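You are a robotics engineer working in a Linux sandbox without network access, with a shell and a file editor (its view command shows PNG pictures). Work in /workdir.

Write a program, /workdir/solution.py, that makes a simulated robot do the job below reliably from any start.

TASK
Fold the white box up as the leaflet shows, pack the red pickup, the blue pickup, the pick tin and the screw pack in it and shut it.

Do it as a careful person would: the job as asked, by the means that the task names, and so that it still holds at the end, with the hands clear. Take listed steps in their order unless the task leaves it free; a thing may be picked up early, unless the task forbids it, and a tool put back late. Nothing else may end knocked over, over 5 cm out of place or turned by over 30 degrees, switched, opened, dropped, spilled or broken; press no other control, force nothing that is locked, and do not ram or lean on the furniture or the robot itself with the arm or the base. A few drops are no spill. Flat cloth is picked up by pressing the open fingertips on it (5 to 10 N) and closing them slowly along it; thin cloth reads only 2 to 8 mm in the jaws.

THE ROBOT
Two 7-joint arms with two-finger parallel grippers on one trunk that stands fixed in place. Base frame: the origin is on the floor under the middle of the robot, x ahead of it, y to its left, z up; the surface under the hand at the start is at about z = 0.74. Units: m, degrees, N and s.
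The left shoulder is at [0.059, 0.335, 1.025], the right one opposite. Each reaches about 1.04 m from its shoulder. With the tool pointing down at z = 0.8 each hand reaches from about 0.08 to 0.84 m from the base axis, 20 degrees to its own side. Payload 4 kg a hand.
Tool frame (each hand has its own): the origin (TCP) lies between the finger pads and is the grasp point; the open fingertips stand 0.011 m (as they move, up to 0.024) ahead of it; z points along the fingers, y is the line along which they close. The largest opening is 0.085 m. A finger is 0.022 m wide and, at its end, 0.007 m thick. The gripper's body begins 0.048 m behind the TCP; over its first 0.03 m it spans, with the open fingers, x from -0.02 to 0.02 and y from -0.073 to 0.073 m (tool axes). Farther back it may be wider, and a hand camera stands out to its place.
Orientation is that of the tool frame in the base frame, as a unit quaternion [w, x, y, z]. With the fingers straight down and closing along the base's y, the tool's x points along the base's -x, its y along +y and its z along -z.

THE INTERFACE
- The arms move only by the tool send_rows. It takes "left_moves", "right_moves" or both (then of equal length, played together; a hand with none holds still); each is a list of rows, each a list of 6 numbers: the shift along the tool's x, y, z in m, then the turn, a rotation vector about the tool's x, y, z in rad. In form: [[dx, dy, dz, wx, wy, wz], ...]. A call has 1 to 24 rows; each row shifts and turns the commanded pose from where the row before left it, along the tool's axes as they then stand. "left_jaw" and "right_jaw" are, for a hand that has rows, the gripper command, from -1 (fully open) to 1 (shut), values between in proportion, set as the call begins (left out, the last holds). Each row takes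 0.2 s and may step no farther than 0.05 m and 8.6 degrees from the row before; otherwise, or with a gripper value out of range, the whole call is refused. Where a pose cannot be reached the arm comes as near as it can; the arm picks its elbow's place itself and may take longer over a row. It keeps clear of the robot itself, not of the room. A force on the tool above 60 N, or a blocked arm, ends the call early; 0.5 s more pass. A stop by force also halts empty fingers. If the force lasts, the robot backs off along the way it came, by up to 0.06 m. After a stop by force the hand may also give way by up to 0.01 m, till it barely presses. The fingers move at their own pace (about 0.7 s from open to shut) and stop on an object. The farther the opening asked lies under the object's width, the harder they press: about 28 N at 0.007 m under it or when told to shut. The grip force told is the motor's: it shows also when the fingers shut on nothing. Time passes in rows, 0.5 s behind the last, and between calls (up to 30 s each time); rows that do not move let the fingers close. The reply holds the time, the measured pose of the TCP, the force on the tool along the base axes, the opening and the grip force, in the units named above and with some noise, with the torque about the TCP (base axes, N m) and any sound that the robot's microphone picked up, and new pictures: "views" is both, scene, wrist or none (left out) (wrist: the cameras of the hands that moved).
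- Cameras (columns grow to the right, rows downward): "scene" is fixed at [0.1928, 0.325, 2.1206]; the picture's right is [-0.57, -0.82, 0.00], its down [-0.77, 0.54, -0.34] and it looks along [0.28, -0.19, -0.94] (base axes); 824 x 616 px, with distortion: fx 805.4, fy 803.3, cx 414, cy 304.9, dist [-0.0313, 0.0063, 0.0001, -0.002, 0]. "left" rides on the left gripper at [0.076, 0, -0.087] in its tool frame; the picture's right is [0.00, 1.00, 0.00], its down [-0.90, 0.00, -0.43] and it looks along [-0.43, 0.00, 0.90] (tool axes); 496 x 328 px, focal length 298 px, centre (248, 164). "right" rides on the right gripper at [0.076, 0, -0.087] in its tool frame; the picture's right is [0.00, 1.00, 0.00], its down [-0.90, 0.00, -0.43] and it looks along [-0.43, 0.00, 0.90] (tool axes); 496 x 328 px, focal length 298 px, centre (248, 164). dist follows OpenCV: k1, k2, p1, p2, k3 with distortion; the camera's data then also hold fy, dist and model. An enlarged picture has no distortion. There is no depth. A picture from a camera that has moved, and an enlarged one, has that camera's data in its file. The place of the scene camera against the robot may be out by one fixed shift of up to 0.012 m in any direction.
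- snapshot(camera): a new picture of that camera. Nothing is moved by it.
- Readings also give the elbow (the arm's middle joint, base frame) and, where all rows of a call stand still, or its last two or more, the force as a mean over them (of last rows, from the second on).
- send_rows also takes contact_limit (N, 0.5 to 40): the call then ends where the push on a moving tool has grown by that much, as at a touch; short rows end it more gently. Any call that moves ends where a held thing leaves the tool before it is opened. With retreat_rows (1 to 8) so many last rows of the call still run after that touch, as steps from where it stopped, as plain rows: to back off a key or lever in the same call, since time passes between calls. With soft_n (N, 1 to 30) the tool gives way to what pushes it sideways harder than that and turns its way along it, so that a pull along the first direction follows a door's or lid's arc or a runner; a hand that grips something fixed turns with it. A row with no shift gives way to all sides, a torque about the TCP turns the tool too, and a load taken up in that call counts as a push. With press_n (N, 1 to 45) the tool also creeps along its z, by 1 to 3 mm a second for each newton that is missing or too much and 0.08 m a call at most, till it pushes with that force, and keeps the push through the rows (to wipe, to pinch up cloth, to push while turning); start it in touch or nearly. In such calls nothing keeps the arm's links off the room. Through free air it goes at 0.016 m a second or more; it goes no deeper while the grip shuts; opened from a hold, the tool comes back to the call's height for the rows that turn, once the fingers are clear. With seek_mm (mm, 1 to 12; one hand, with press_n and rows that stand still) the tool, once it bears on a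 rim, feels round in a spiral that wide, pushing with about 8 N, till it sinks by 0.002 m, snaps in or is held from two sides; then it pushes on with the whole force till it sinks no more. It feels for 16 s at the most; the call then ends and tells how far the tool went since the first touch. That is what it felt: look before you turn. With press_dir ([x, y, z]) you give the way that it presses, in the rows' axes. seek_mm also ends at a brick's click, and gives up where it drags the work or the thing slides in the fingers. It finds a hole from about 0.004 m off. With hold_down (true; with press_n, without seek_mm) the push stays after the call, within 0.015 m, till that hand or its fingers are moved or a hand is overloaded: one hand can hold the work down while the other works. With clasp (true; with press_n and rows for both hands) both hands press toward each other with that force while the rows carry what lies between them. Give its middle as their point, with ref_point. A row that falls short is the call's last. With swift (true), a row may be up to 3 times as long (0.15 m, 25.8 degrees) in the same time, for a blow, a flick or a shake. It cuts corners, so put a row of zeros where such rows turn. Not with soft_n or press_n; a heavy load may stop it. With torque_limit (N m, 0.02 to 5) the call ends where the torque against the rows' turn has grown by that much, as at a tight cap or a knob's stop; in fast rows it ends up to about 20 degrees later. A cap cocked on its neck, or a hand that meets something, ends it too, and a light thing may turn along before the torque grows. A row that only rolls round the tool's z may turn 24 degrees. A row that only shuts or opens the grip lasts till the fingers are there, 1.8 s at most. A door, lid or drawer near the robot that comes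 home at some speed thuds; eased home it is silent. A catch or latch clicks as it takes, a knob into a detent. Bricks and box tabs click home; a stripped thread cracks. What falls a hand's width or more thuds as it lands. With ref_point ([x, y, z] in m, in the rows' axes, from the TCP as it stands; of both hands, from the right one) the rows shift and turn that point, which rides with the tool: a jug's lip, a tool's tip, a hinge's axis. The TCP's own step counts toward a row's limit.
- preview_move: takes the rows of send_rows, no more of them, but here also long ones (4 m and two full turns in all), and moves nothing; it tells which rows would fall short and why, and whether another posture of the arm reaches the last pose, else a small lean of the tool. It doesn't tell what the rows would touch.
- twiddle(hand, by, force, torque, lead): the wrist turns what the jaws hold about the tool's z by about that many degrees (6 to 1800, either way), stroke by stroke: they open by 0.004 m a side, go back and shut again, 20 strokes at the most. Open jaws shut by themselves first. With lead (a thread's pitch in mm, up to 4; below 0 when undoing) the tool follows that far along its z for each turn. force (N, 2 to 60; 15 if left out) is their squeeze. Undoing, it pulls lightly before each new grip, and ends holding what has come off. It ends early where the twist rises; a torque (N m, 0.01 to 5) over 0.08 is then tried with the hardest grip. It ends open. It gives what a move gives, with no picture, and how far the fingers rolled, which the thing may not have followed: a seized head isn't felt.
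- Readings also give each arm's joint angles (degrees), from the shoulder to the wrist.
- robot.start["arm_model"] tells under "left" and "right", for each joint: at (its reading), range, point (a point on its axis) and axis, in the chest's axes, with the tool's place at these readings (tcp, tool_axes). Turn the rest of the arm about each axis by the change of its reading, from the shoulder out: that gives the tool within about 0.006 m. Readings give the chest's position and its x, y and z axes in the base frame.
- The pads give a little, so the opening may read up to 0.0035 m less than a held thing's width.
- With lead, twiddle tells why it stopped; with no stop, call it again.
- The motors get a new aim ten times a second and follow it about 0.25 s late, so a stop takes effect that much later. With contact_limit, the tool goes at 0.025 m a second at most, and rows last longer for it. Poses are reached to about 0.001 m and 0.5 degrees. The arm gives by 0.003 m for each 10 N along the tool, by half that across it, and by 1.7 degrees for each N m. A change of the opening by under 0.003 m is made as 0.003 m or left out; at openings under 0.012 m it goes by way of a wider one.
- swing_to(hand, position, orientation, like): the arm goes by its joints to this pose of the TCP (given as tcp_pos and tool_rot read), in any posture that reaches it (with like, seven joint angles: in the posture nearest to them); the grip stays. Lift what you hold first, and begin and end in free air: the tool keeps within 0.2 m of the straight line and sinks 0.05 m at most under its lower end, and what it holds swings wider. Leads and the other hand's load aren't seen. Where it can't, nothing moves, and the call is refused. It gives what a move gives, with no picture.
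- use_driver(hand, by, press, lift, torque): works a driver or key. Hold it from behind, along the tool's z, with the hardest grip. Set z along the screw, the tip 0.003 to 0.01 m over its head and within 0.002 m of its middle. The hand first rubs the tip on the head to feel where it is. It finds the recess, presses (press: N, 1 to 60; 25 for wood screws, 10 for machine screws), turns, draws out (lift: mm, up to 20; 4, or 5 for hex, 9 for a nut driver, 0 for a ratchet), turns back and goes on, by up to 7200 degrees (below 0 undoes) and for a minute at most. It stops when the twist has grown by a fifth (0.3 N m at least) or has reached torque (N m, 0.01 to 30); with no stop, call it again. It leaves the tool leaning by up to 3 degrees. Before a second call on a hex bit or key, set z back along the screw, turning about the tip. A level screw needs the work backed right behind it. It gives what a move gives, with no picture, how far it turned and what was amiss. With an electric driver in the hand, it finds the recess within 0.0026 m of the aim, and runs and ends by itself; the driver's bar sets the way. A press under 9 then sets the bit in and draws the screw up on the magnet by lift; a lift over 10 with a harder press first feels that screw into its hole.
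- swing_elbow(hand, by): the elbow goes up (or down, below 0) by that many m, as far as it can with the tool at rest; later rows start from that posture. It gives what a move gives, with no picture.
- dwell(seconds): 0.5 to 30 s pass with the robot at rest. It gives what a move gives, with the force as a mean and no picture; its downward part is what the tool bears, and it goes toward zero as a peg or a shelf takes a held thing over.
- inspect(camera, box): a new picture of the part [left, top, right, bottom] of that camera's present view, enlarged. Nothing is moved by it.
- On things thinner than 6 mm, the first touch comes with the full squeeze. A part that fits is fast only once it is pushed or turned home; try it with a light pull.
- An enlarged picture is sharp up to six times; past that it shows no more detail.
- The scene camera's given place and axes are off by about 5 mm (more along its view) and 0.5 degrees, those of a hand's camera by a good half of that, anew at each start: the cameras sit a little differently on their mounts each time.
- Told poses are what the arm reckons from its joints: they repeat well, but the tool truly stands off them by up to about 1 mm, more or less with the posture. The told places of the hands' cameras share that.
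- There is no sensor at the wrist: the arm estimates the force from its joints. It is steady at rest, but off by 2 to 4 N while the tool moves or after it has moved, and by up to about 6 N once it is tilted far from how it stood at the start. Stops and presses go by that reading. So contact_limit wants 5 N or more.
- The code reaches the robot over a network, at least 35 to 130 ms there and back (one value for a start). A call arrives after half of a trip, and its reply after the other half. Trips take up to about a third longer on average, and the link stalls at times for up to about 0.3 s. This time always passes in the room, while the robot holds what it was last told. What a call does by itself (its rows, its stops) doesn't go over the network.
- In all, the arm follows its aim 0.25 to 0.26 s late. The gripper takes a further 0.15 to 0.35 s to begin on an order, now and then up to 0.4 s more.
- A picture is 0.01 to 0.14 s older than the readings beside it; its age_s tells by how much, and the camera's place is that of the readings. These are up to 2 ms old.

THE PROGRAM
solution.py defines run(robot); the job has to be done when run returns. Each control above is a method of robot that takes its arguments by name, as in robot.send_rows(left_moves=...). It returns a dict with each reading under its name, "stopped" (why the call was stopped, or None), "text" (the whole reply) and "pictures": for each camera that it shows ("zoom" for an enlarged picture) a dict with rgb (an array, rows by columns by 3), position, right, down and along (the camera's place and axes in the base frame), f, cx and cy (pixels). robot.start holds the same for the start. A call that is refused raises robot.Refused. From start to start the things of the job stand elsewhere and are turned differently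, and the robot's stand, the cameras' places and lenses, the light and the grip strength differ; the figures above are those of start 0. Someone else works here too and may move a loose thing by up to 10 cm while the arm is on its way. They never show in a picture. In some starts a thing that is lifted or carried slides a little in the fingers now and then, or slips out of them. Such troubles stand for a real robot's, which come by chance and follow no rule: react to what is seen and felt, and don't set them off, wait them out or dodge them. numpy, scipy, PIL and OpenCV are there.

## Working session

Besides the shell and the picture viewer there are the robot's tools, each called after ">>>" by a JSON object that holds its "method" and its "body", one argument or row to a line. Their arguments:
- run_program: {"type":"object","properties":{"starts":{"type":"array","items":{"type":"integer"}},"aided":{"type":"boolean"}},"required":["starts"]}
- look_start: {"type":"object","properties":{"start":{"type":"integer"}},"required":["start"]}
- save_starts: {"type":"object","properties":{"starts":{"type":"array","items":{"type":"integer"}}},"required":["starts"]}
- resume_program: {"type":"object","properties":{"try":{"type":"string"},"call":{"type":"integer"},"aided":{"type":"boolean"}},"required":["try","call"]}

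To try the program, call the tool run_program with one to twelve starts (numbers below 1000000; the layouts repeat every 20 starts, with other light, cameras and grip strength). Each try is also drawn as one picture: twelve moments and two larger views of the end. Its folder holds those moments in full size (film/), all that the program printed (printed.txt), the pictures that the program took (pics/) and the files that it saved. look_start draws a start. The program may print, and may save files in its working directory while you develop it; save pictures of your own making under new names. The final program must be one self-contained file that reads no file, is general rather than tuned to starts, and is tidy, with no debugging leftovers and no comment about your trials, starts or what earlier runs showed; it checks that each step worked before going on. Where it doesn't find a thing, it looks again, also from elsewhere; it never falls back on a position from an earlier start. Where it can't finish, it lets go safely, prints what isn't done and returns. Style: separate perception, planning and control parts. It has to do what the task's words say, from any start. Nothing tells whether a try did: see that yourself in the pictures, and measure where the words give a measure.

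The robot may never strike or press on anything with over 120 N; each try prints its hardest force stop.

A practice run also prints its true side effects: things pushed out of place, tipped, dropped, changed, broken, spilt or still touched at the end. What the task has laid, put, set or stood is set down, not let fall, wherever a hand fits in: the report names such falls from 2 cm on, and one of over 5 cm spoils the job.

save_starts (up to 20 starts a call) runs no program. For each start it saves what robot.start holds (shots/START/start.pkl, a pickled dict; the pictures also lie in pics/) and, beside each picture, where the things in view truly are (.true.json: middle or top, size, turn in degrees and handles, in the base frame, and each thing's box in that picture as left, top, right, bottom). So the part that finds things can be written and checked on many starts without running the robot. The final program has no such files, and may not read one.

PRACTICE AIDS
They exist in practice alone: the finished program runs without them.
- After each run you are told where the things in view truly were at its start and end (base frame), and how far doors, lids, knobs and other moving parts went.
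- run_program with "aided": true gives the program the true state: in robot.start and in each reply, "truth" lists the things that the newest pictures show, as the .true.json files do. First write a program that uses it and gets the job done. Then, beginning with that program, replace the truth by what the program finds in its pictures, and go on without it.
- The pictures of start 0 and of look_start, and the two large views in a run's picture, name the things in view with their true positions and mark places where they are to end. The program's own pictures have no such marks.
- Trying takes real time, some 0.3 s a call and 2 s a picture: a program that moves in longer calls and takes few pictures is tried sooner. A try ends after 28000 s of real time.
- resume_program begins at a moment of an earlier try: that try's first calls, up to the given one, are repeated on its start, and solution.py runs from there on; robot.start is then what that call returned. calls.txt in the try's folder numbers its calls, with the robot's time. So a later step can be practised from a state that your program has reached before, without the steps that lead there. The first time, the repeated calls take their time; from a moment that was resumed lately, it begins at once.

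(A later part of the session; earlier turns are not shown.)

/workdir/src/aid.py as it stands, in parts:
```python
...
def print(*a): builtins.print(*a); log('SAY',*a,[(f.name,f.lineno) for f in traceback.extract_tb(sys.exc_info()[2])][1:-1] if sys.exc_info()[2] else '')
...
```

```bash
cd /workdir && cat src/p3_control.py src/aid.py
```

```text
# --------------------------------------------------------------------------------------------
# Control: moving the arms
# --------------------------------------------------------------------------------------------

class Arms:
    """Sends tool paths to the robot. Poses are given in `frame`, which is a pose on the bench."""

    MOST_ROWS = 24
    MOST_STEP = 45.0
    MOST_TURN = 8.0

    def __init__(self, robot):
        self.robot = robot
        self.reading = robot.start
        self.frame = np.eye(4)
        self.aims = {hand: tool_pose(self.reading, hand) for hand in HANDS}
        self.models = {hand: ArmModel(robot.start, hand) for hand in HANDS}
        self.clicks = 0
        self.load = None    # the grasp of the thing in the right hand

    def aim(self, hand):
        return inv(self.frame) @ self.aims[hand]

    def tip(self, hand):
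        return apply(inv(self.frame) @ tool_pose(self.reading, hand), (0, 0, TIP))

    def width(self, hand):
        return self.reading[f'{hand}_width'] * 1000

    def force(self, hand):
        return self.frame[:3, :3].T @ self.reading[f'{hand}_wrist_force']

    def squeeze(self, hand):
        return self.reading[f'{hand}_finger_force']

    def take(self, reading):
        self.reading = reading
        self.clicks += sum(line.count('click') for line in reading['text'].splitlines() if 'heard' in line)

    def wait(self, seconds):
        self.take(self.robot.dwell(seconds=seconds))

    def grip(self, hand, opening):
        self.move({hand: [self.aim(hand)] * 2}, openings={hand: opening})

    def nudge(self, hand, x=0, y=0, z=0, **options):
        return self.move({hand: shift(x, y, z) @ self.aim(hand)}, **options)

    def withdraw(self, hand, distance):
        self.move({hand: backed_off(self.aim(hand), distance)}, step=20)

    def move(self, paths, step=40, openings=None, touch=None):
        """Follow a pose or a list of poses with each hand named. True if it ended at a touch of `touch` N."""
        paths = {hand: [self.frame @ frame for frame in np.reshape(path, (-1, 4, 4))] for hand, path in paths.items()}
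        rows = self._rows(paths, step)
        if not self._hands_clear(rows, openings or {}):
            raise Trouble('the hands would run into each other')
        return self._play(rows, openings or {}, touch)

    def travel(self, goals, height, openings=None):
        """Go to these poses through the air, one hand after the other, with the fingertips at `height` or above."""
        openings = openings or {}
        paths = {hand: transit(hand, self.aims[hand], self.frame @ goal, height) for hand, goal in goals.items()}
        for order in (list(paths), list(paths)[::-1]):
            plan = {hand: [self.aims[hand]] * (len(paths[hand]) * place) + paths[hand] for place, hand in enumerate(order)}
            if self._hands_clear(self._rows(plan, self.MOST_STEP), openings, 10):
                break
        else:
            raise Trouble("the hands are in each other's way")
        for hand in order:
            jaws = {hand: openings[hand]} if hand in openings else {}
            path = paths[hand]
            if hand == 'left':
                if norm(path[0][:3, 3] - self.aims[hand][:3, 3]) > 1:
                    self._play(self._rows({hand: path[:1]}, self.MOST_STEP), {}, None)
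                self._swing(hand, path[1:-1])
                path = path[-1:]
            self._play(self._rows({hand: path}, self.MOST_STEP), jaws, None)

    def unwind(self, hand, goal):
        """Swing to a pose in the posture from which the wrist can make all the job's turns."""
        self._swing_to(hand, goal, self.models[hand].upright_posture(goal, HOME_POSTURE))

    def _swing(self, hand, path):
        """Go by the joints with the elbow up; left to itself, it strays toward the wall beside the bench."""
        way, swing = difference(self.aims[hand], path[-1])
        stride = 1 if norm(way) > 300 or norm(swing) > 1.7 else 2 if norm(way) > 150 or norm(swing) > 0.6 else 4
        joints = np.array(self.reading[f'{hand}_joint angles'])
        for index, frame in enumerate(path, 1):
            joints = self.models[hand].upright_posture(frame, joints)
            if index % stride == 0:
                self._swing_to(hand, frame, joints)

    def _swing_to(self, hand, frame, joints):
        x, y, z, w = Rotation.from_matrix(frame[:3, :3]).as_quat()
        self.take(self.robot.swing_to(hand=hand, position=((frame[:3, 3] + (0, 0, BENCH_HEIGHT)) / 1000).tolist(),
                                      orientation=[w, x, y, z], like=joints.tolist()))
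        if self.reading['stopped']:
            self._resume_from_stop({}, 0)
            raise Trouble(f"the arm was stopped ({self.reading['stopped']})")
        self.aims[hand] = frame

    def _rows(self, paths, step):
        """Both hands' paths cut into equally many short steps, beginning with their present aims."""
        rows = {hand: [self.aims[hand]] for hand in paths}
        for index in range(max(map(len, paths.values()))):
            legs = {hand: (rows[hand][-1], path[min(index, len(path) - 1)]) for hand, path in paths.items()}
            count = max(max(norm(way) / step, np.degrees(norm(swing)) / self.MOST_TURN)
                        for way, swing in (difference(*leg) for leg in legs.values()))
            count = max(1, int(np.ceil(count - 1e-6)))
            for hand, leg in legs.items():
                rows[hand] += [blend(*leg, (k + 1) / count) for k in range(count)]
        return rows

    def _hands_clear(self, rows, openings, margin=-3):
        count = len(next(iter(rows.values())))
        gaps = []
        for index in sorted({0, *range(count - 1, 0, -max(1, count // 16))}):
            state = [(rows[hand][index] if hand in rows else tool_pose(self.reading, hand),
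                      openings.get(hand, self.width(hand))) for hand in HANDS]
            gaps.append(hand_gap(*state[0], *state[1]))
        return min(gaps) >= min(margin, gaps[0] - 3, max(gaps[-1], 0) - 3)

    def _play(self, rows, openings, touch):
        count = len(next(iter(rows.values()))) - 1
        done = 0
        while done < count:
            last = min(count, done + self.MOST_ROWS)
            call = {f'{hand}_jaw': float(np.clip(1 - 2 * opening / FULL_OPENING, -1, 1)) for hand, opening in openings.items()}
            for hand, frames in rows.items():
                frames = [self.aims[hand]] + frames[done + 1:last + 1]
                call[f'{hand}_moves'] = [np.concatenate(difference(a, b)) * (1e-3, 1e-3, 1e-3, 1, 1, 1)
                                         for a, b in zip(frames, frames[1:])]
                call[f'{hand}_moves'] = np.array(call[f'{hand}_moves']).tolist()
            if touch:
                call['contact_limit'] = touch
            self.take(self.robot.send_rows(**call))
            reason = self.reading['stopped']
            if not reason:
                self.aims.update({hand: frames[last] for hand, frames in rows.items()})
                self._check_tracking(rows)
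                done = last
                continue
            number = re.search(r'row (\d+)', reason)
            done = min(last, done + int(number.group(1))) if number else last
            self._resume_from_stop(rows, done)
            if 'held thing' in reason:
                if self.load:
                    raise Slip(f'the {self.load.item.name} has slipped out')
                rest = {hand: frames[min(done + 1, count):] for hand, frames in rows.items()}
                return self._play(self._rows(rest, self.MOST_STEP), openings, touch)
            if touch and 'changed' in reason:
                return True
            raise Trouble(f'the arm was stopped ({reason})')
        return False

    def _resume_from_stop(self, rows, row):
        """A stop takes both hands' aims back to about where the hands are."""
        for hand in HANDS:
            here = tool_pose(self.reading, hand)
            if hand in rows:
                start, end = rows[hand][row - 1:row + 1]
                way = end[:3, 3] - start[:3, 3]
                if norm(way) > 0.1:
                    here = blend(start, end, (here[:3, 3] - start[:3, 3]) @ way / (way @ way))
            self.aims[hand] = here

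    def _check_tracking(self, hands):
        for hand in hands:
            way, swing = difference(self.aims[hand], tool_pose(self.reading, hand))
            give = 1 + norm(self.force(hand)) / 40
            if norm(way) > 28 * give or np.degrees(norm(swing)) > 7 * give:
                self.aims[hand] = tool_pose(self.reading, hand)
                raise Trouble(f'the {hand} hand cannot follow its path')

    def touch_down(self, hand, depth):
        """Lower the fingertips till they touch something; their height then, or None."""
        return self.tip(hand)[2] if self.nudge(hand, z=-depth, step=2, touch=6) else None

    def press_down(self, hand, contact, force):
        """Push on what the fingers touch at the pose `contact`; the push stays till the hand is moved."""
        depth = force / 4.5
        for _ in range(2):
            self.move({hand: shift(z=-depth) @ contact}, step=4)
            depth = np.clip(depth * force / max(self.force(hand)[2], 6), 3, 24)
        self.move({hand: shift(z=-depth) @ contact}, step=4)

    def lift_off(self, hand):
        """Take a hand that presses on the box's floor off it."""
        if self.tip(hand)[2] < 20:
            self.nudge(hand, z=45, step=10)
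            self.aims[hand] = tool_pose(self.reading, hand)


# ---------------- development overlay ----------------
import pickle, builtins, sys, traceback, time, copy
np.set_printoptions(suppress=True, linewidth=220, precision=1)
def log(*a):
    with open('log.txt','a') as f: builtins.print(*a,file=f)
TN={'near_side':'left side','far_side':'right side','near_front_ear':'left front ear','far_front_ear':'right front ear','near_back_ear':'left back ear','far_back_ear':'right back ear',
    'front':'front wall','top':'wall top','inner':'inner wall','back':'back wall','lid':'lid','flap':'lid flap','near_wing':'left lid wing','far_wing':'right lid wing'}
SHORT=dict(zip(TN,'ns fs nfe ffe nbe fbe fr top in bk lid fl nw fw'.split()))
fmt=lambda v:'['+' '.join(f'{x:.1f}' for x in v)+']'
fm0=lambda v:'['+' '.join(f'{x:.0f}' for x in v)+']'
CALLS={}
plain=lambda d:{n:(i.frame,i.size) for n,i in d.items()}
class Spy:
    def __init__(s,robot): s.robot=robot; s.start=robot.start; s.Refused=robot.Refused; s.truth={}; s.fresh={}; s.n=N0; s.note(robot.start)
    def note(s,r):
        if r.get('truth'): s.fresh={t['name']:t for t in r['truth']}; s.truth.update(s.fresh)
    def __getattr__(s,name):
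        f=getattr(s.robot,name)
        def call(**k):
            j=s.job
            if j.carton: CALLS[s.n]=(s.step,pickle.dumps((j.carton.__dict__,plain(j.items),j.arms.frame,j.arms.aims)))
            r=f(**k); s.n+=1; s.note(r); return r
        return call
    def angles(s): return {k:s.fresh['white box '+v]['now'] for k,v in TN.items() if 'white box '+v in s.fresh}
    def frame(s):
        b=s.truth['white box']; A=[(0,0)]; B=[b['centre'][:2]]; ang={k:s.truth['white box '+v]['now'] for k,v in TN.items() if 'white box '+v in s.truth}
        for k,v in TN.items():
            t=s.fresh.get('white box '+v)
            if t and 'white box' in s.fresh and (k in('near_side','far_side','front','back') or (k in('lid','flap') and abs(ang['back'])<2)): A.append(PANELS[k].pivot[:2]); B.append(t['pivot'][:2])
        A=np.array(A,float); B=np.array(B)*1000; a=A-A.mean(0); c=B-B.mean(0)
        yaw=b['yaw'] if len(A)<3 else np.clip(np.degrees(np.arctan2((a[:,0]*c[:,1]-a[:,1]*c[:,0]).sum(),(a*c).sum())),b['yaw']-.5,b['yaw']+.5)
        return level_pose(*(B.mean(0)-rz(yaw)[:2,:2]@A.mean(0)),yaw)
def caller():
    f=sys._getframe()
    while f and f.f_code.co_name!='experiment' and not (isinstance(f.f_locals.get('self'),Job) and f.f_code.co_name not in('view','look','measure','hold_floor')): f=f.f_back
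    return f'{f.f_code.co_name}:{f.f_lineno}' if f else ''
_play=Arms._play
def play(s,rows,openings,touch):
    try: return _play(s,rows,openings,touch)
    finally:
        r=s.reading; out=[]
        for h in rows:
            e=s.tip(h)-apply(s.aim(h),(0,0,TIP)); q=r[h+'_joint angles']
            out.append(f"{h[0]} {fmt(s.tip(h))} e{fm0(e)} F{fm0(s.force(h))} w{s.width(h):.0f}"+(f" g{s.squeeze(h):.0f}" if s.squeeze(h)>3 and s.width(h)>1 else '')+f" s{stretch(h,s.aims[h]):.0f} J{q[2]:.0f},{q[5]:.0f},{q[6]:.0f}"+(f" E{r['left_elbow'][1]:.2f}" if h=='left' else ''))
        if 'right_elbow' in r:
            seg=[np.linspace(np.array(r[h+'_elbow'])*1000-(0,0,BENCH_HEIGHT),apply(tool_pose(r,h),(0,0,-WRIST)),20) for h in HANDS]
            d=norm(seg[0][:,None]-seg[1],axis=2).min()
            if d<230: out.append(f'ARMS{d:.0f}')
        ang=s.robot.angles() if hasattr(s.robot,'angles') else {}
        old=getattr(s,'ang',{}); ch={k:v for k,v in ang.items() if abs(v-old.get(k,0))>2.5}; s.ang={**old,**ch}
        log(s.robot.n,caller(),' | '.join(out),'STOP '+re.sub(r'stopped in|the force on the tool','',r['stopped'])[:70] if r['stopped'] else '',*[l[:60] for l in r['text'].split('\n') if 'heard' in l],*[f'{SHORT[k]}={v:.0f}' for k,v in ch.items()])
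Arms._play=play
_sw=Arms._swing
def sw(s,hand,path):
    t=s.reading['time_s']; _sw(s,hand,path); r=s.reading
    if VERBOSE: log(s.robot.n,'swing',fm0(r[hand+'_joint angles']),f"E{r['left_elbow'][1]:.2f} {r['time_s']-t:.1f}s")
Arms._swing=sw; VERBOSE=False
_hg=hand_gap; GAPS=[]
def hand_gap(*a): GAPS.append(_hg(*a)); return GAPS[-1]
_hc=Arms._hands_clear
def hc(s,*a):
    GAPS.clear(); r=_hc(s,*a)
    if len(a)<3 and (not r or min(GAPS)<3): log('  GAP',caller(),r,fm0(GAPS))
    return r
Arms._hands_clear=hc
_view=Job.view; RECORD=[]
def view(s,hand):
    v=_view(s,hand); v.tag=f'{s.robot.n:03d}_{caller().split(":")[0]}'; v.hand=hand; v.truth=s.robot.fresh
    v.reading={k:x for k,x in s.arms.reading.items() if k not in('pictures','truth')}
    pic=dict(v.picture); pic['rgb']=cv2.imencode('.png',pic['rgb'])[1]
    ok='white box' in s.robot.fresh
    with open('views.pkl','ab') as f: pickle.dump(dict(tag=v.tag,hand=hand,picture=pic,reading=v.reading,truth=v.truth,frame=s.robot.frame() if ok else None,angles=s.robot.angles(),
        guess=None if s.carton is None else (s.carton.frame,dict(s.carton.angles)),mount=s.cameras[hand].mount,wood=s.cameras[hand].wood),f)
    return v
Job.view=view
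def state(s): return ' '.join(f'{SHORT[k]}={v:.0f}' for k,v in s.items() if abs(v)>2.5)
def pstr(F): return fmt([*F[:2,3],yaw_of(F)])
_fit=Job.fit
def fit(s,views,hinges):
    before=s.carton.frame; known='white box' in s.robot.fresh
    with open('fits.txt','a') as f: builtins.print(views[0].tag,*hinges,file=f)
    if not TRUTH:
        r=_fit(s,views,hinges)
        log('  FIT',views[0].tag,'moved',pstr(inv(before)@s.carton.frame),' '.join(f'{SHORT[k]}={s.carton.angles[k]:.0f}' for k in hinges),*(['err',pstr(inv(s.robot.frame())@s.carton.frame),'true',state(s.robot.angles())] if known else []))
        return r
    if known: s.carton.frame=s.robot.frame()
    s.carton.angles.update(s.robot.angles())
    log('  FIT',views[0].tag,pstr(s.carton.frame),'moved',pstr(inv(before)@s.carton.frame),state(s.carton.angles)); return True
Job.fit=fit
if TRUTH:
    def calibrate(s,views): s.carton.frame=s.robot.frame()
    Job.calibrate=calibrate
else:
    _cal=Job.calibrate
    def calibrate(s,views):
        _cal(s,views)
        if 'white box' in s.robot.truth: log('  CAL err',pstr(inv(s.robot.frame())@s.carton.frame),*[fmt(c.mount) for c in s.cameras.values()])
    Job.calibrate=calibrate
for _n in('choose_folding_site','choose_packing_site','choose_parking'):
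    def _w(f=globals()[_n],n=_n):
        def g(*a):
            r=f(*a); log('  PLAN',n,*((pstr(r[0]),r[1],'from',pstr(a[1]),'front',a[0].front,'wall',a[0].wall) if isinstance(r,tuple) else (pstr(r),))); return r
        return g
    globals()[_n]=_w()
_mis=misplacement
def misplacement(i,b):
    r=_mis(i,b); log('  PLACED',i.name,f'{r:.1f}',pstr(inv(place_in_box(i.name,b))@i.frame)); return r
def istr(i): return 'NONE' if i is None else f'{fm0(i.middle)} yaw{yaw_of(i.frame):.0f} up{fm0(100*i.frame[:3,2])} {i.size}'
_fi=fit_item
def fit_item(views,name,near,c):
    i=_fi(views,name,near,c); t=views[-1].truth.get(name)
    log('  LOCATE',views[0].tag,name,istr(i),*(['TRUE',fm0(np.array(t['centre'])*1000-(0,0,740)),t.get('yaw'),t.get('tilt',''),fm0(np.array(t['size'])*1000)] if t else [])); return i
_pick=Job.pick; _cg=choose_grasp; LASTG=[]
def choose_grasp(i,o):
    g=_cg(i,o); LASTG[:]=[f'pitch{g.pitch} roll{g.roll} open{g.opening} yaw{yaw_of(g.item.frame):.0f} room{o.room(grasp_pose(g),g.opening):.1f} gap{o.gap(grasp_pose(g),g.opening):.1f}']; return g
def pick(s,name,k):
    r=_pick(s,name,k); log('  PICK',name,r,*LASTG); return r
Job.pick=pick
def print(*a): builtins.print(*a); log('SAY',*a,[(f.name,f.lineno) for f in traceback.extract_tb(sys.exc_info()[2])][1:-1] if sys.exc_info()[2] else '')
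def run(robot):
    if RESUME: robot.start['pictures']={h:{'rgb':np.full((9,9,3),99,np.uint8)} for h in HANDS}
    spy=Spy(robot); job=Job(spy); spy.job=job; t0=time.time()
    if RESUME:
        job.cameras,job.bench,job.carton,job.items,job.arms.frame,job.arms.aims=RESUME
        job.items={n:Item(n,*v) if isinstance(v,tuple) else Item(n,v) for n,v in job.items.items()}
        job.cameras={h:Camera.__new__(Camera) for h in HANDS}
        for h in HANDS: job.cameras[h].__dict__=RESUME[0][h]
        job.bench=Bench.__new__(Bench); job.bench.__dict__=RESUME[1]; job.carton=Carton(None); job.carton.__dict__=RESUME[2]
    else:
        pickle.dump({k:v for k,v in robot.start.items() if k!='pictures'}|{'pictures':{h:robot.start['pictures'][h] for h in HANDS}},open('start.pkl','wb'))
    for i,st in enumerate(job.steps()):
        name=st.name; step=lambda:job.perform(st)
        if i<FIRST or i>LAST: continue
        spy.step=i
        if EXPERIMENT and i==FIRST: step=lambda:EXPERIMENT(job)
        log('STEP',i,name,'call',spy.n,f't={job.arms.reading["time_s"]:.0f} real={time.time()-t0:.0f}')
        if job.bench: pickle.dump((spy.n,({h:c.__dict__ for h,c in job.cameras.items()},job.bench.__dict__,job.carton.__dict__,plain(job.items),job.arms.frame,job.arms.aims)),open(f'state{i}.pkl','wb'))
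        try: step()
        except Exception as e:
            log('FAIL',i,repr(e)[:300],[(f.name,f.lineno) for f in traceback.extract_tb(e.__traceback__)][1:-1]); builtins.print('FAIL',i,repr(e)[:200])
            if not isinstance(e,Trouble): log(traceback.format_exc()[-900:])
            break
    else: builtins.print('DONE')
    CALLS[spy.n]=(spy.step,pickle.dumps((job.carton.__dict__,plain(job.items),job.arms.frame,job.arms.aims))); pickle.dump(CALLS,open('calls.pkl','wb'))
    log('END call',spy.n,f't={job.arms.reading["time_s"]:.0f} real={time.time()-t0:.0f}',state(spy.angles()))
```

```bash
cd /workdir && ./ps 081.47 | tail -60 | cut -c1-230
```

```text
315 locate:1670 r [491 -33 149] e[-0 -0 1] F[3 -2 1] w85 
 LOCATE 308_locate blue pickup [492 -74 10] yaw50 up[0 0 100] (89, 38, 21) TRUE [490 -74 10] 50 0 [89 38 21]
318 pick:1942 r [491 -75 34] e[-0 -1 -0] F[3 -2 -1] w60 
319 pick:1943 r [492 -74 4] e[0 -0 0] F[5 -2 0] w60 
320 pick:1945 r [492 -74 5] e[0 0 1] F[5 -3 4] w38 g30 
321 pick:1946 r [491 -73 37] e[-0 0 1] F[2 -1 -3] w38 g30 
 PICK blue pickup True pitch0 roll0 open60 yaw-130 room9 gap9.8
322 carry:1974 r [441 89 72] e[-0 0 0] F[1 -4 -2] w38 g30 
323 carry:1976 r [441 88 32] e[-0 -0 0] F[2 -2 -2] w38 g29 
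324 carry:1977 r [441 88 8] e[-0 -0 0] F[1 -2 1] w38 g29 STOP row 5 (right hand): changed by as much as was asked; the commanded p
325 carry:1982 r [441 88 8] e[-0 0 0] F[2 -2 2] w44 
326 carry:1983 r [440 88 95] e[-1 -0 0] F[2 -2 -2] w44 
327 look_into_box:2018 r [-0 -31 167] e[-1 -0 0] F[2 -2 1] w85 
 FIT 329_look_into_box moved [0 0 0] err [0 -1 -0] true ns=90 fs=89 nfe=90 ffe=90 nbe=86 fbe=86 fr=90 top=79 in=100 bk=40
 PLACED blue pickup 1 [0 -1 179]
330 sight:1916 r [670 -52 78] e[0 1 0] F[2 -1 -0] w85 
333 pick:1942 r [669 -53 33] e[0 1 0] F[2 -2 -0] w70 
334 pick:1943 r [669 -53 3] e[-0 1 1] F[0 -2 0] w70 
335 pick:1945 r [668 -53 4] e[-1 1 1] F[2 -1 3] w48 g21 
336 pick:1946 r [669 -53 35] e[-0 1 0] F[1 -2 -2] w48 g21 
 PICK pick tin True pitch0 roll0 open70 yaw-60 room11 gap11.0
337 carry:1974 r [516 149 71] e[-2 -0 0] F[2 -3 0] w48 g21 
338 carry:1976 r [516 149 31] e[-2 0 1] F[2 -2 1] w48 g21 
339 carry:1977 r [516 149 6] e[-2 1 1] F[3 -1 0] w48 g21 
340 carry:1982 r [516 149 6] e[-2 1 1] F[4 -1 -0] w54 bk=40
341 carry:1983 r [516 148 94] e[-1 -0 1] F[2 -2 -2] w54 
342 look_into_box:2018 r [-1 -31 167] e[-1 -1 1] F[3 -1 0] w85 
 FIT 344_look_into_box moved [0 0 0] err [0 -0 0] true ns=90 fs=89 nfe=90 ffe=90 nbe=86 fbe=84 fr=90 top=79 in=100 bk=40
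 PLACED pick tin 1 [-1 0 -0]
345 sight:1916 r [765 -69 80] e[-0 1 -0] F[2 -3 -0] w85 
348 pick:1942 r [775 -72 38] e[1 2 2] F[1 -4 0] w58 
349 pick:1943 r [780 -74 7] e[-0 1 -0] F[1 -2 3] w58 
350 pick:1945 r [780 -74 7] e[-0 1 -0] F[1 -2 3] w35 g24 
351 pick:1946 r [781 -74 39] e[1 2 0] F[1 -2 -1] w35 g23 
 PICK screw pack True pitch-12 roll0 open58 yaw-13 room9 gap9.5
 PLAN choose_parking [696 -104 -12]
352 carry:1974 r [697 -102 74] e[1 1 -0] F[1 -2 0] w35 g23 
353 carry:1976 r [697 -102 32] e[1 2 0] F[1 -3 1] w35 g23 
354 carry:1977 r [697 -102 6] e[1 2 -0] F[3 -3 1] w35 g23 
355 carry:1982 r [697 -102 6] e[1 2 -0] F[3 -3 1] w42 
356 carry:1983 r [697 -103 95] e[1 1 0] F[2 -3 -1] w42 
358 sight:1916 r [697 -101 90] e[0 0 0] F[2 -3 -0] w85 
SAY Trouble while trying to pack the things: the right hand cannot follow its path. [('pack', 1997), ('pick', 2241), ('pick', 1934), ('sight', 1916), 
359 let_go:2093 l [452 335 410] e[-0 -0 0] F[1 -2 0] w85 
360 let_go:2093 r [697 -101 90] e[-0 0 0] F[2 -3 -0] w85 
361 let_go:2095 r [695 -99 100] e[0 0 0] F[1 0 1] w85 
364 take_stock:1599 l [-21 80 296] e[-0 0 -1] F[-1 -3 0] w85 
365 take_stock:1599 r [221 -215 111] e[0 0 0] F[2 -1 1] w85 
SAY Trouble while trying to pack the things: the right hand cannot follow its path. [('take_stock', 1599), ('measure', 1590), ('look', 1584), ('travel
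366 let_go:2093 l [450 195 296] e[-0 0 -1] F[-1 -3 0] w85 
367 let_go:2093 r [694 -98 111] e[0 0 0] F[1 -0 1] w85 
368 let_go:2095 r [693 -98 120] e[0 0 0] F[3 -2 0] w85 
370 take_stock:1599 l [-21 80 296] e[-0 0 -1] F[-1 -3 0] w85 
371 take_stock:1599 r [219 -214 129] e[0 0 0] F[1 -3 -1] w85 
SAY Trouble while trying to pack the things: the right hand cannot follow its path. [('take_stock', 1599), ('measure', 1590), ('look', 1584), ('travel
372 let_go:2093 l [450 195 296] e[-0 0 -1] F[-1 -3 0] w85 
373 let_go:2093 r [692 -96 129] e[-0 1 0] F[1 -3 -0] w85 
374 let_go:2095 r [691 -96 137] e[0 0 0] F[3 -2 1] w85 
FAIL 7 Trouble('the robot could not pack the things') [('<lambda>', 2256)]
END call 374 t=783 real=723 fs=89 ffe=90 fr=90 top=79 fl=59 nw=58 fw=56
```

```bash
cd /workdir && cat tools/sides.py; python3 tools/sides.py 081; ./ps 081.44 | sed -n 1,80p | cut -c1-230
```

```text
import sys,glob,re
for r in sys.argv[1:]:
  for d in sorted(glob.glob(f'/workdir/runs/{r}_start*'),key=lambda s:int(s.split('start')[-1])):
    L=[l for l in open(d+'/log.txt').read().split('\n') if re.match(r'\d+ (fold_side|lift_side|raise_front)',l) or 'FIT' in l]; out=[]
    for i,l in enumerate(L):
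        if 'STOP' in l:
            if 'raise_front' in l:
                j=next(k for k in range(i+1,len(L)) if re.search(r': *\d+ r \[',L[k])); a,b=L[j],L[j+1]; f=re.search(r'F\[(.*?)\]',a)[1].split()
                out.append(f"FR {f[1]}N "+' '.join(re.findall(r'(?:fr|top|in)=-?\d+',b))+' > '+next(re.search(r'fr=\S+ top=\S+',x)[0] for x in L[j:] if 'FIT' in x)); continue
            j=next(k for k in range(i+1,len(L)) if ' | ' in L[k] and ' | ARMS' not in L[k].split(' | ',1)[0] and L[k].count('F[')==2); a,b=L[j],L[j+1]
            f=re.search(r'F\[(.*?)\]',a)[1].split(); s=re.findall(r'[nf]s=(-?\d+)',a); t=re.findall(r'[nf]s=(-?\d+)',b)
            res=next(re.findall(r'[nf]s=(-?\d+)',x)[:2] for x in L[j:] if 'FIT' in x); near=' r [' in l
            out.append(f"{'n' if near else 'f'} {abs(float(f[0])):.0f}N {s[0] if s else 0}>{t[0] if t else 0}>{res[0 if near else 1]}")
    print(d.split('/')[-1],' | '.join(out))
081_start44 n 1N 0>0>-2 | n 1N 0>0>-2 | n 1N 0>0>-2 | n 0N 0>0>-2 | n 22N 5>0>-2 | n 21N 4>1>-1 | n 2N 0>0>-2 | n 0N 0>0>-2 | n 24N 6>1>-1
081_start45 n 19N 6>43>80 | f 25N 10>42>79 | FR -13N top=56 in=16 > fr=43 top=28
081_start46 
081_start47 n 15N 6>1>-0 | n 19N 8>45>79 | f 24N 9>42>80 | FR -15N top=52 in=17 > fr=44 top=23
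081_start48 n 20N 6>3>2 | n 20N 11>59>79 | f 25N 10>42>80 | FR -14N top=55 in=16 > fr=43 top=26
081_start49 n 14N 7>2>0 | n 18N 9>44>79 | f 24N 7>40>80 | FR -13N top=54 in=16 > fr=43 top=24
081_start50 n 17N 7>41>80 | f 21N 7>39>80 | FR -14N top=56 in=15 > fr=43 top=25
081_start51 n 13N 6>0>-1 | n 14N 4>0>78 | f 24N 11>44>79 | FR -14N top=56 in=15 > fr=44 top=26
STEP 0 find the box and the things call 0 t=0 real=0
15 survey:1624 l [379 290 316] e[1 0 -0] F[0 -0 2] w85 
17 survey:1624 r [379 -130 317] e[0 -0 -0] F[3 -3 -2] w85 
24 survey:1633 l [0 20 246] e[1 0 -0] F[0 1 1] w85 
25 survey:1633 r [-20 -380 267] e[0 -0 1] F[0 -2 -2] w85 
30 survey:1635 r [-20 -171 246] e[-0 -1 -0] F[0 -2 -1] w85 
31 survey:1635 l [-0 20 249] e[-0 0 -0] F[-0 0 0] w85 
34 survey:1635 l [-40 150 266] e[0 0 -0] F[1 -1 2] w85 
 CAL err [0 0 -0] [3 0 -1 -0 -0 0] [0 3 1 0 -0 0]
STEP 1 lay the blank out with room around it call 38 t=74 real=45
 PLAN choose_folding_site [410 67 0] [] from [397 57 -8] front 252 wall 600
41 make_room:1692 l [-20 39 237] e[-0 -0 0] F[-0 -1 0] w85 
42 make_room:1692 r [-29 -230 179] e[0 -0 -0] F[2 -3 -1] w85 
 FIT 044_make_room moved [0 -0 -0] err [1 -0 -0] true 
47 drag_blank:1704 l [437 303 14] e[0 -0 0] F[0 0 1] w0 
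48 drag_blank:1704 r [383 -43 20] e[1 -1 0] F[0 -5 -2] w0 
49 drag_blank:1705 l [436 303 3] e[-0 -0 4] F[-2 0 10] w0 | r [382 -42 9] e[0 -0 5] F[-2 -6 10] w0 
50 drag_blank:1706 l [413 316 3] e[3 -1 4] F[4 -0 8] w0 | r [407 -32 9] e[-3 0 5] F[-4 -7 10] w0 
51 drag_blank:1707 l [410 317 20] e[0 -0 1] F[0 0 -0] w0 | r [410 -33 25] e[0 -0 1] F[3 -5 -2] w0 
52 drag_blank:1709 l [-0 249 110] e[-1 -0 1] F[0 0 -1] w0 
55 drag_blank:1709 l [-20 40 237] e[0 0 0] F[-0 1 1] w85 
56 drag_blank:1709 r [-0 -100 109] e[-0 -1 -0] F[0 -4 -3] w0 
 FIT 058_drag_blank moved [-2 -1 -2] err [1 -0 -0] true 
61 drag_blank:1704 l [418 315 14] e[-0 0 0] F[0 0 0] w0 
62 drag_blank:1704 r [403 -34 19] e[0 -1 -1] F[1 -4 -2] w0 
63 drag_blank:1705 l [419 315 2] e[0 0 5] F[-2 1 15] w0 | r [403 -34 9] e[0 -0 7] F[-2 -7 14] w0 
64 drag_blank:1706 l [414 317 3] e[5 -0 6] F[5 1 10] w0 | r [406 -32 9] e[-4 0 7] F[-7 -8 16] w0 
65 drag_blank:1707 l [409 317 20] e[-0 -0 0] F[0 -1 0] w0 | r [410 -33 25] e[1 -0 0] F[-0 -4 -2] w0 
66 drag_blank:1709 l [-0 250 110] e[-1 0 0] F[1 -1 0] w0 
69 drag_blank:1709 l [-21 40 237] e[-0 0 0] F[-0 -0 2] w85 
70 drag_blank:1709 r [-0 -100 109] e[-0 -1 -1] F[0 -4 -2] w0 
 FIT 072_drag_blank moved [-1 -0 -1] err [0 -0 -0] true 
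STEP 2 fold the sides up call 72 t=151 real=101
75 fold_side:1723 l [38 21 17] e[-0 -0 -0] F[0 1 0] w0 
76 fold_side:1723 r [-152 -0 6] e[0 -1 -1] F[1 -1 -0] w0 
77 fold_side:1724 r [-151 -0 -0] e[0 -1 0] F[-1 -1 -1] w0 STOP row 7 (right hand): changed by as much as was asked; the commanded p
78 fold_side:1726 l [37 21 9] e[-0 -0 8] F[-2 5 19] w0 
79 fold_side:1726 l [38 21 9] e[-0 -0 15] F[-4 7 35] w0 
80 fold_side:1726 l [37 21 9] e[-0 -0 16] F[-4 7 35] w0 
81 fold_side:1730 r [-127 -0 8] e[0 -1 0] F[-1 -2 -3] w0 | l [40 22 9] e[10 0 16] F[10 3 29] w0 
82 fold_side:1733 r [-103 -0 29] e[-0 -0 0] F[1 -3 -2] w0 
83 fold_side:1734 r [-133 -0 2] e[0 -1 1] F[0 -1 0] w0 | l [39 21 9] e[2 -0 16] F[-1 6 34] w0 
84 fold_side:1736 r [-125 -0 22] e[1 -1 0] F[0 -0 -2] w0 
85 fold_side:1737 r [-68 -0 23] e[0 -0 1] F[0 -3 -2] w0 
87 fold_side:1739 r [-117 -0 70] e[0 -0 0] F[2 -0 -2] w0 
88 fold_side:1740 l [37 21 38] e[-0 -0 0] F[1 2 0] w0 
89 fold_side:1742 r [-34 -150 109] e[0 -1 -0] F[1 -4 -1] w0 
90 fold_side:1742 l [38 22 110] e[1 0 1] F[0 1 1] w0 
93 fold_side:1742 l [-20 40 237] e[-0 0 1] F[0 -0 1] w85 
 FIT 095_fold_side moved [3 -0 1] ns=-2 fs=-2 err [1 -0 -0] true 
98 fold_side:1723 l [37 22 17] e[-0 0 -0] F[2 1 1] w0 
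99 fold_side:1723 r [-151 -0 7] e[0 -1 -1] F[0 -2 -3] w0 
100 fold_side:1724 r [-151 -0 -0] e[0 -1 0] F[-0 -1 -0] w0 STOP row 7 (right hand): changed by as much as was asked; the commanded p
101 fold_side:1726 l [37 21 9] e[-0 -0 8] F[-2 5 20] w0 
102 fold_side:1726 l [37 21 9] e[-0 -0 15] F[-4 7 35] w0 
103 fold_side:1726 l [37 21 9] e[-0 -0 15] F[-4 7 35] w0 
104 fold_side:1730 r [-125 -0 8] e[-0 -1 -0] F[1 -0 -2] w0 | l [41 22 9] e[11 1 15] F[12 3 30] w0 
105 fold_side:1733 r [-98 -0 27] e[-0 -0 0] F[-0 -2 -1] w0 
106 fold_side:1734 r [-131 -0 2] e[-0 -0 1] F[1 -0 2] w0 | l [41 22 9] e[3 0 15] F[-2 7 33] w0 
107 fold_side:1736 r [-126 -0 23] e[-0 -1 1] F[1 -3 -2] w0 
108 fold_side:1737 r [-68 -0 23] e[-0 -0 1] F[2 -2 -2] w0 
110 fold_side:1739 r [-118 -0 70] e[-1 -0 1] F[1 -1 -3] w0 
111 fold_side:1740 l [38 21 39] e[0 -1 -0] F[1 -0 0] w0 
112 fold_side:1742 r [-35 -150 110] e[-0 -0 1] F[0 -4 -1] w0 
113 fold_side:1742 l [37 22 110] e[-0 1 0] F[0 0 0] w0 
116 fold_side:1742 l [-21 40 236] e[-0 0 -0] F[-0 0 1] w85 
 FIT 118_fold_side moved [4 -1 1] ns=-2 fs=-2 err [1 -0 -0] true 
121 fold_side:1723 l [38 21 17] e[0 -0 0] F[1 1 1] w0 
122 fold_side:1723 r [-152 -0 8] e[-0 -1 0] F[-0 -2 -1] w0 
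123 fold_side:1724 r [-152 -1 0] e[-0 -1 0] F[1 -1 -1] w0 STOP row 7 (right hand): changed by as much as was asked; the commanded p
124 fold_side:1726 l [38 21 9] e[-0 -0 8] F[-3 3 19] w0 
125 fold_side:1726 l [38 21 9] e[0 -0 15] F[-5 6 34] w0 
126 fold_side:1726 l [38 21 9] e[0 -0 16] F[-5 7 37] w0 
127 fold_side:1730 r [-122 -0 8] e[-0 -0 -0] F[1 -2 -2] w0 | l [41 22 9] e[12 1 16] F[11 3 32] w0 
128 fold_side:1733 r [-94 -0 25] e[-1 -0 0] F[1 -2 -3] w0 
129 fold_side:1734 r [-129 -0 2] e[-1 -0 1] F[-0 -1 1] w0 | l [41 22 9] e[3 1 16] F[-0 6 35] w0 
130 fold_side:1736 r [-126 -1 22] e[-1 -1 0] F[0 -2 -1] w0 
131 fold_side:1737 r [-68 -0 22] e[-0 -0 0] F[2 0 -1] w0 
133 fold_side:1739 r [-118 -0 70] e[-1 -0 1] F[-1 -1 -2] w0 
134 fold_side:1740 l [37 22 38] e[-0 1 0] F[1 1 0] w0 
```

```bash
cd /workdir && python3 tools/sides.py 068 069 | cut -c1-200; for r in 069.32 069.33 069.34; do ./ps $r 'fold_side' | sed -n 2,9p | cut -c1-200; done; cat mk | head -50; cat dev/x1.py
```

```text
068_start20 n 18N 0>0>-0 | n 19N 0>22>78 | f 25N 8>41>80 | FR -14N top=55 in=16 > fr=43 top=24
068_start21 n 19N 0>24>79 | f 21N 8>38>80 | FR -15N top=52 in=19 > fr=44 top=24
068_start22 n 16N 0>23>78 | f 22N 9>40>79 | FR -11N top=51 in=19 > fr=43 top=24
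068_start23 n 22N 0>3>78 | f 19N 8>40>79 | FR -16N top=26 in=51 > fr=47 top=26
068_start24 n 21N 0>24>78 | f 20N 7>38>79 | FR -14N top=53 in=16 > fr=45 top=22
068_start25 n 21N 0>24>78 | f 24N 9>41>79 | FR -16N top=56 in=14 > fr=44 top=22
068_start26 n 17N 0>25>79 | f 22N 6>38>79 | FR -16N top=55 in=18 > fr=42 top=28
068_start27 n 17N 0>0>1 | n 20N 0>24>77 | f 22N 9>42>79 | FR -12N top=54 in=16 > fr=44 top=23
068_start28 n 18N 0>23>76 | f 27N 11>42>79 | FR -15N top=54 in=18 > fr=44 top=27
068_start29 n 18N 0>0>-1 | n 19N 0>21>78 | f 25N 8>39>80 | FR -15N top=54 in=16 > fr=46 top=20
068_start30 n 19N 0>23>79 | f 20N 8>38>79 | FR -16N top=56 in=16 > fr=44 top=25
068_start31 n 19N 0>0>-1 | n 24N 0>22>78 | f 23N 9>43>78 | FR -12N top=56 in=16 > fr=41 top=30
069_start32 n 20N 0>0>-2 | n 23N 0>0>-2 | n 21N 0>15>0 | n 21N 0>26>78 | f 22N 7>39>79 | FR -13N top=53 in=17 > fr=43 top=26
069_start33 n 20N 0>23>80 | f 23N 8>41>80 | FR -15N top=55 in=16 > fr=43 top=27
069_start34 n 17N 0>23>78 | f 24N 9>41>80 | FR -12N top=54 in=17 > fr=43 top=26
069_start35 n 16N 0>0>-3 | n 18N 0>20>76 | f 22N 9>40>79 | FR -16N top=55 in=16 > fr=43 top=27
069_start36 n 20N 0>24>77 | f 17N 7>38>79 | FR -14N top=56 in=15 > fr=45 top=23
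069_start37 n 20N 0>21>77 | f 22N 8>41>79 | FR -15N top=54 in=18 > fr=47 top=22
069_start38 n 23N 0>24>80 | f 20N 5>36>79 | FR -15N top=54 in=16 > fr=44 top=25
069_start39 n 19N 0>23>79 | f 23N 7>38>80 | FR -15N top=53 in=18 > fr=43 top=26
069_start40 n 18N 0>0>2 | n 20N 0>26>78 | f 23N 10>41>79 | FR -15N top=57 in=15 > fr=43 top=26
069_start41 n 19N 0>25>79 | f 25N 8>38>80 | FR -13N top=54 in=17 > fr=43 top=25
069_start42 n 20N 0>22>78 | f 23N 9>40>80 | FR -13N top=55 in=16 > fr=42 top=25
069_start43 n 21N 0>23>78 | f 21N 9>40>79 | FR -14N top=55 in=18 > fr=45 top=23
76 fold_side:1527 r [-151 -0 7] e[0 -0 -0] F[-0 0 -1] w0 
77 fold_side:1528 r [-151 -0 -0] e[0 -0 0] F[-2 0 1] w0 STOP row 6 (right hand): changed by as much as was asked; the commanded p
78 fold_side:1530 l [37 22 9] e[-0 0 8] F[-4 2 18] w0 
79 fold_side:1530 l [37 22 9] e[-0 0 16] F[-8 4 32] w0 
80 fold_side:1530 l [37 22 9] e[-0 0 18] F[-8 5 37] w0 
81 fold_side:1533 r [-142 -0 0] e[-14 -0 0] F[-20 -2 2] w0 | l [39 22 9] e[9 0 17] F[6 1 31] w0 
82 fold_side:1536 r [-118 -0 19] e[-0 -1 -0] F[-0 -0 -1] w0 
83 fold_side:1537 r [-148 -0 1] e[-0 -1 -1] F[0 0 1] w0 | l [41 23 9] e[3 1 17] F[-3 3 34] w0 
90 fold_side:1527 r [-152 -0 8] e[-0 -0 0] F[0 -0 -2] w0 
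91 fold_side:1528 r [-152 -0 0] e[-0 -0 0] F[1 -1 1] w0 STOP row 6 (right hand): changed by as much as was asked; the commanded p
92 fold_side:1530 l [37 22 9] e[-0 0 8] F[-5 2 20] w0 
93 fold_side:1530 l [37 22 9] e[-0 0 14] F[-8 3 32] w0 
94 fold_side:1530 l [37 22 9] e[-0 0 16] F[-9 3 37] w0 
95 fold_side:1533 r [-145 -0 0] e[-18 -1 0] F[-20 -7 4] w0 | l [38 22 9] e[8 0 16] F[4 1 32] w0 
96 fold_side:1536 r [-140 0 19] e[-19 0 -1] F[-20 -5 0] w0 ns=23
97 fold_side:1537 r [-152 -0 2] e[-1 -1 -0] F[1 -1 -0] w0 | l [39 22 9] e[2 1 16] F[-6 3 35] w0 ns=6
76 fold_side:1527 r [-153 -0 7] e[-1 -0 -0] F[-1 2 3] w0 
77 fold_side:1528 r [-153 -0 0] e[-1 -0 0] F[-0 2 4] w0 STOP row 7 (right hand): changed by as much as was asked; the commanded p
78 fold_side:1530 l [38 21 9] e[-0 -1 8] F[-1 1 16] w0 
79 fold_side:1530 l [37 21 9] e[-0 -1 17] F[-6 3 34] w0 
80 fold_side:1530 l [38 21 9] e[0 -1 19] F[-7 3 35] w0 
81 fold_side:1533 r [-143 -0 1] e[-16 -0 1] F[-17 -3 10] w0 | l [38 21 9] e[8 -1 19] F[7 -1 32] w0 
82 fold_side:1536 r [-136 -0 19] e[-18 -0 -1] F[-18 -3 4] w0 ns=23
83 fold_side:1537 r [-151 -1 2] e[-2 -1 -0] F[-0 2 1] w0 | l [40 22 9] e[2 0 18] F[-4 2 35] w0 ns=7
#!/usr/bin/env python3
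"""mk [truth] [last=N] [from=RUN:STEP] [at=RUN:CALL exp=FILE] [final]"""
import sys,glob,pickle,zlib,base64,py_compile,os
os.chdir('/workdir'); a=dict((x.split('=')+[1])[:2] for x in sys.argv[1:])
s=''.join(open(f).read() for f in sorted(glob.glob('src/p*.py')))
def rundir(r):
    r,_,k=r.partition('.'); return sorted(glob.glob(f'runs/{r}_start{k or "*"}'))[0]
if 'final' not in a:
    first,res,n0=0,'None',0
    if 'from' in a or 'at' in a:
        r,first=a.get('from',a.get('at')).split(':'); d=rundir(r)
        if 'at' in a:
            n0=int(first); first,dyn=pickle.load(open(f'{d}/calls.pkl','rb'))[n0]; _,st=pickle.load(open(f'{d}/state{first}.pkl','rb')); st=st[:2]+pickle.loads(dyn)
        else: n0,st=pickle.load(open(f'{d}/state{first}.pkl','rb'))
        print('resume',os.path.basename(d),'call',n0)
        res=f"__import__('pickle').loads(__import__('zlib').decompress(__import__('base64').b64decode({base64.b64encode(zlib.compress(pickle.dumps(st)))!r})))"
    s+=f"\nTRUTH={'truth' in a}; FIRST={first}; LAST={a.get('last',99)}; N0={n0}; EXPERIMENT=None\nRESUME={res}\n"+open('src/aid.py').read()
    if 'exp' in a: s+='\n'+open(a['exp']).read()+'\nEXPERIMENT=experiment\n'
open('solution.py','w').write(s); py_compile.compile('solution.py',doraise=True)
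DROPS={'red pickup':[(-30,-46,0,0,4)],'blue pickup':[(-62,0,-90,0,4),(-20,-46,0,0,4)],'pick tin':[(55,-40,-45,0,4)],'screw pack':[(63,-25,-90,0,4)]}
def experiment(self):
    real=Job.carry
    def carry(s,target):
        a=s.arms; g=a.load; n=g.item.name
        if not DROPS.get(n) or g.pitch or g.roll: return real(s,target)
        x,y,yaw,roll,*h=DROPS[n].pop(0)
        place=holding_pose(g,s.carton.frame@level_pose(x,y,yaw)@pose(rx(roll)))
        a.travel({'right':shift(z=66+abs(roll)*.3)@place},68)
        if h: a.move({'right':shift(z=h[0])@place},step=5,touch=7)
        a.load=None; log('  DROP',n,x,y,yaw,roll)
        a.grip('right',g.item.width+25)
        s.items[n]=g.item.at(s.carton.frame@level_pose(x,y,yaw)); a.nudge('right',z=30,step=20)
        return False
    Job.carry=carry
    self.perform(self.steps()[7])
```

```bash
cd /workdir && grep -n "^358\|^357\|^356" runs/081_start47/log.txt | cut -c1-250; sed -n 355,362p runs/081_start47/calls.txt | cut -c1-400; grep -n "SAY" runs/081_start47/log.txt | head -1 | cut -c1-500
```

```text
250:356 carry:1983 r [697.4 -103.5 95.5] e[1 1 0] F[2 -3 -1] w42 s635 J40,-61,-17 
251:358 sight:1916 r [697.0 -101.3 90.6] e[0 0 0] F[2 -3 -0] w85 s691 J96,-102,-175 
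355 756.6 s send_rows
356 758.2 s send_rows
357 765.7 s send_rows
358 766.6 s send_rows
359 767.6 s send_rows
360 768.5 s send_rows
361 769.3 s send_rows
362 771.4 s swing_to
252:SAY Trouble while trying to pack the things: the right hand cannot follow its path. [('pack', 1997), ('pick', 2241), ('pick', 1934), ('sight', 1916), ('travel', 1406), ('play', 2163), ('_play', 1469)]
```

```bash
cd /workdir && grep -E "^[0-9]+ .* r \[" runs/081_start47/log.txt | awk '$1>=255' | sed -E 's/ e\[[^]]*\] F\[[^]]*\]//g' | cut -c1-120 | head -90; python3 -c "
import pickle
s=pickle.load(open('/workdir/runs/081_start47/start.pkl','rb'))
print(s['arm_model']['right']['range'], s['arm_model']['left']['range'])"
```

```text
266 pinch_lid:1898 l [45.4 116.8 204.6] w50 s521 J-0,64,1 E0.32 | r [-87.1 -5.7 23.3] w3 g33 s397 J-45,-5,64  bk=70 lid=
278 fold_lid:1863 r [-87.1 -5.6 23.5] w25 s397 J-45,-4,64 
279 fold_lid:1864 r [-87.0 -51.6 75.7] w25 s375 J-51,3,64 
282 take_stock:1599 r [-29.6 -229.3 180.0] w25 s497 J-41,63,42 
288 sight:1916 r [573.9 -116.5 78.8] w85 s573 J-35,61,51 
291 pick:1942 r [572.8 -117.8 35.0] w60 s564 J-33,56,50 
292 pick:1943 r [572.7 -118.5 5.2] w60 s560 J-31,52,49 
293 pick:1945 r [573.3 -117.6 5.2] w38 g29 s560 J-31,52,49 
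294 pick:1946 r [573.1 -118.2 36.8] w38 g29 s564 J-32,56,50 
295 carry:1974 r [441.6 145.2 72.6] w38 g29 s626 J-50,73,103 
296 carry:1976 r [441.7 145.1 32.7] w38 g30 s620 J-48,69,102 
297 carry:1977 r [441.9 145.9 8.4] w38 g29 s617 J-47,66,102 
298 carry:1982 r [441.9 145.9 8.5] w44 s617 J-47,66,102 
299 carry:1983 r [442.1 145.5 95.1] w44 s631 J-51,76,104 
300 look_into_box:2018 r [0.8 -30.7 168.3] w85 s530 J-48,43,40 
303 sight:1916 r [490.4 -73.9 79.8] w85 s520 J-23,52,5 
306 locate:1670 r [416.1 -73.6 131.9] w85 s288 J3,44,-163 
309 locate:1670 r [488.4 -151.6 131.9] w85 s440 J-57,-39,-79 
312 locate:1670 r [531.7 -72.8 149.8] w85 s568 J68,-77,-174 
315 locate:1670 r [491.5 -33.5 149.3] w85 s558 J48,-69,-97 
318 pick:1942 r [491.7 -75.0 34.3] w60 s512 J52,-58,-122 
319 pick:1943 r [492.0 -74.7 4.6] w60 s508 J50,-54,-121 
320 pick:1945 r [492.3 -74.3 5.7] w38 g30 s508 J50,-55,-121 
321 pick:1946 r [491.5 -73.9 37.0] w38 g30 s512 J52,-58,-123 
322 carry:1974 r [441.5 89.1 72.6] w38 g30 s584 J28,-60,-30 
323 carry:1976 r [441.4 88.7 32.6] w38 g29 s577 J27,-56,-29 
324 carry:1977 r [441.4 88.8 8.7] w38 g29 s574 J26,-53,-28 STOP  row 5 (right hand):  changed by as much as was asked; t
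325 carry:1982 r [441.5 88.9 8.9] w44 s574 J26,-53,-28 
326 carry:1983 r [440.8 88.4 95.1] w44 s589 J30,-63,-30 
327 look_into_box:2018 r [-0.9 -31.1 167.1] w85 s529 J41,-61,-86 
330 sight:1916 r [670.0 -52.3 78.2] w85 s684 J42,-81,-68 
333 pick:1942 r [669.6 -53.8 33.2] w70 s677 J40,-75,-67 
334 pick:1943 r [669.3 -53.4 3.8] w70 s674 J40,-72,-67 
335 pick:1945 r [668.8 -53.8 4.2] w48 g21 s674 J40,-72,-67 
336 pick:1946 r [669.0 -53.9 35.1] w48 g21 s677 J41,-76,-67 
337 carry:1974 r [516.2 149.1 71.5] w48 g21 s678 J32,-75,-32 
338 carry:1976 r [516.2 149.2 31.8] w48 g21 s672 J31,-71,-32 
339 carry:1977 r [516.1 149.8 6.9] w48 g21 s669 J31,-69,-31 
340 carry:1982 r [516.1 149.8 6.9] w54 s669 J31,-69,-31  bk=40
341 carry:1983 r [516.5 148.8 94.9] w54 s682 J32,-78,-33 
342 look_into_box:2018 r [-1.1 -31.6 167.9] w85 s530 J42,-61,-86 
345 sight:1916 r [765.5 -69.9 80.3] w85 s709 J40,-74,-26 
348 pick:1942 r [775.1 -72.6 38.6] w58 s708 J37,-70,-25 
349 pick:1943 r [780.1 -74.6 7.0] w58 s711 J37,-68,-25 
350 pick:1945 r [780.2 -74.5 7.0] w35 g24 s711 J37,-68,-25 
351 pick:1946 r [781.1 -74.4 39.3] w35 g23 s714 J38,-72,-26 
352 carry:1974 r [697.2 -102.9 74.6] w35 g23 s631 J38,-58,-17 
353 carry:1976 r [697.1 -102.0 32.3] w35 g23 s625 J37,-53,-16 
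354 carry:1977 r [697.0 -102.1 6.8] w35 g23 s623 J36,-51,-16 
355 carry:1982 r [697.0 -102.3 6.9] w42 s623 J36,-51,-16 
356 carry:1983 r [697.4 -103.5 95.5] w42 s635 J40,-61,-17 
358 sight:1916 r [697.0 -101.3 90.6] w85 s691 J96,-102,-175 
360 let_go:2093 r [697.0 -101.1 90.8] w85 s691 J96,-102,-175 
361 let_go:2095 r [695.7 -99.8 100.5] w85 s692 J94,-102,-176 
365 take_stock:1599 r [221.2 -215.7 111.3] w85 s694 J96,-103,-176 
367 let_go:2093 r [694.7 -98.6 111.6] w85 s694 J96,-103,-176 
368 let_go:2095 r [693.7 -98.5 120.2] w85 s695 J96,-104,-176 
371 take_stock:1599 r [219.4 -214.7 129.3] w85 s696 J96,-104,-175 
373 let_go:2093 r [692.6 -96.8 129.3] w85 s696 J96,-104,-175 
374 let_go:2095 r [691.3 -96.8 137.3] w85 s697 J96,-105,-176 
[[-175.0, 175.0], [-126.0, 126.0], [-175.0, 175.0], [2.0, 145.0], [-175.0, 175.0], [-117.0, 117.0], [-175.0, 175.0]] [[-175.0, 175.0], [-126.0, 126.0], [-175.0, 175.0], [2.0, 145.0], [-175.0, 175.0], [-117.0, 117.0], [-175.0, 175.0]]
```

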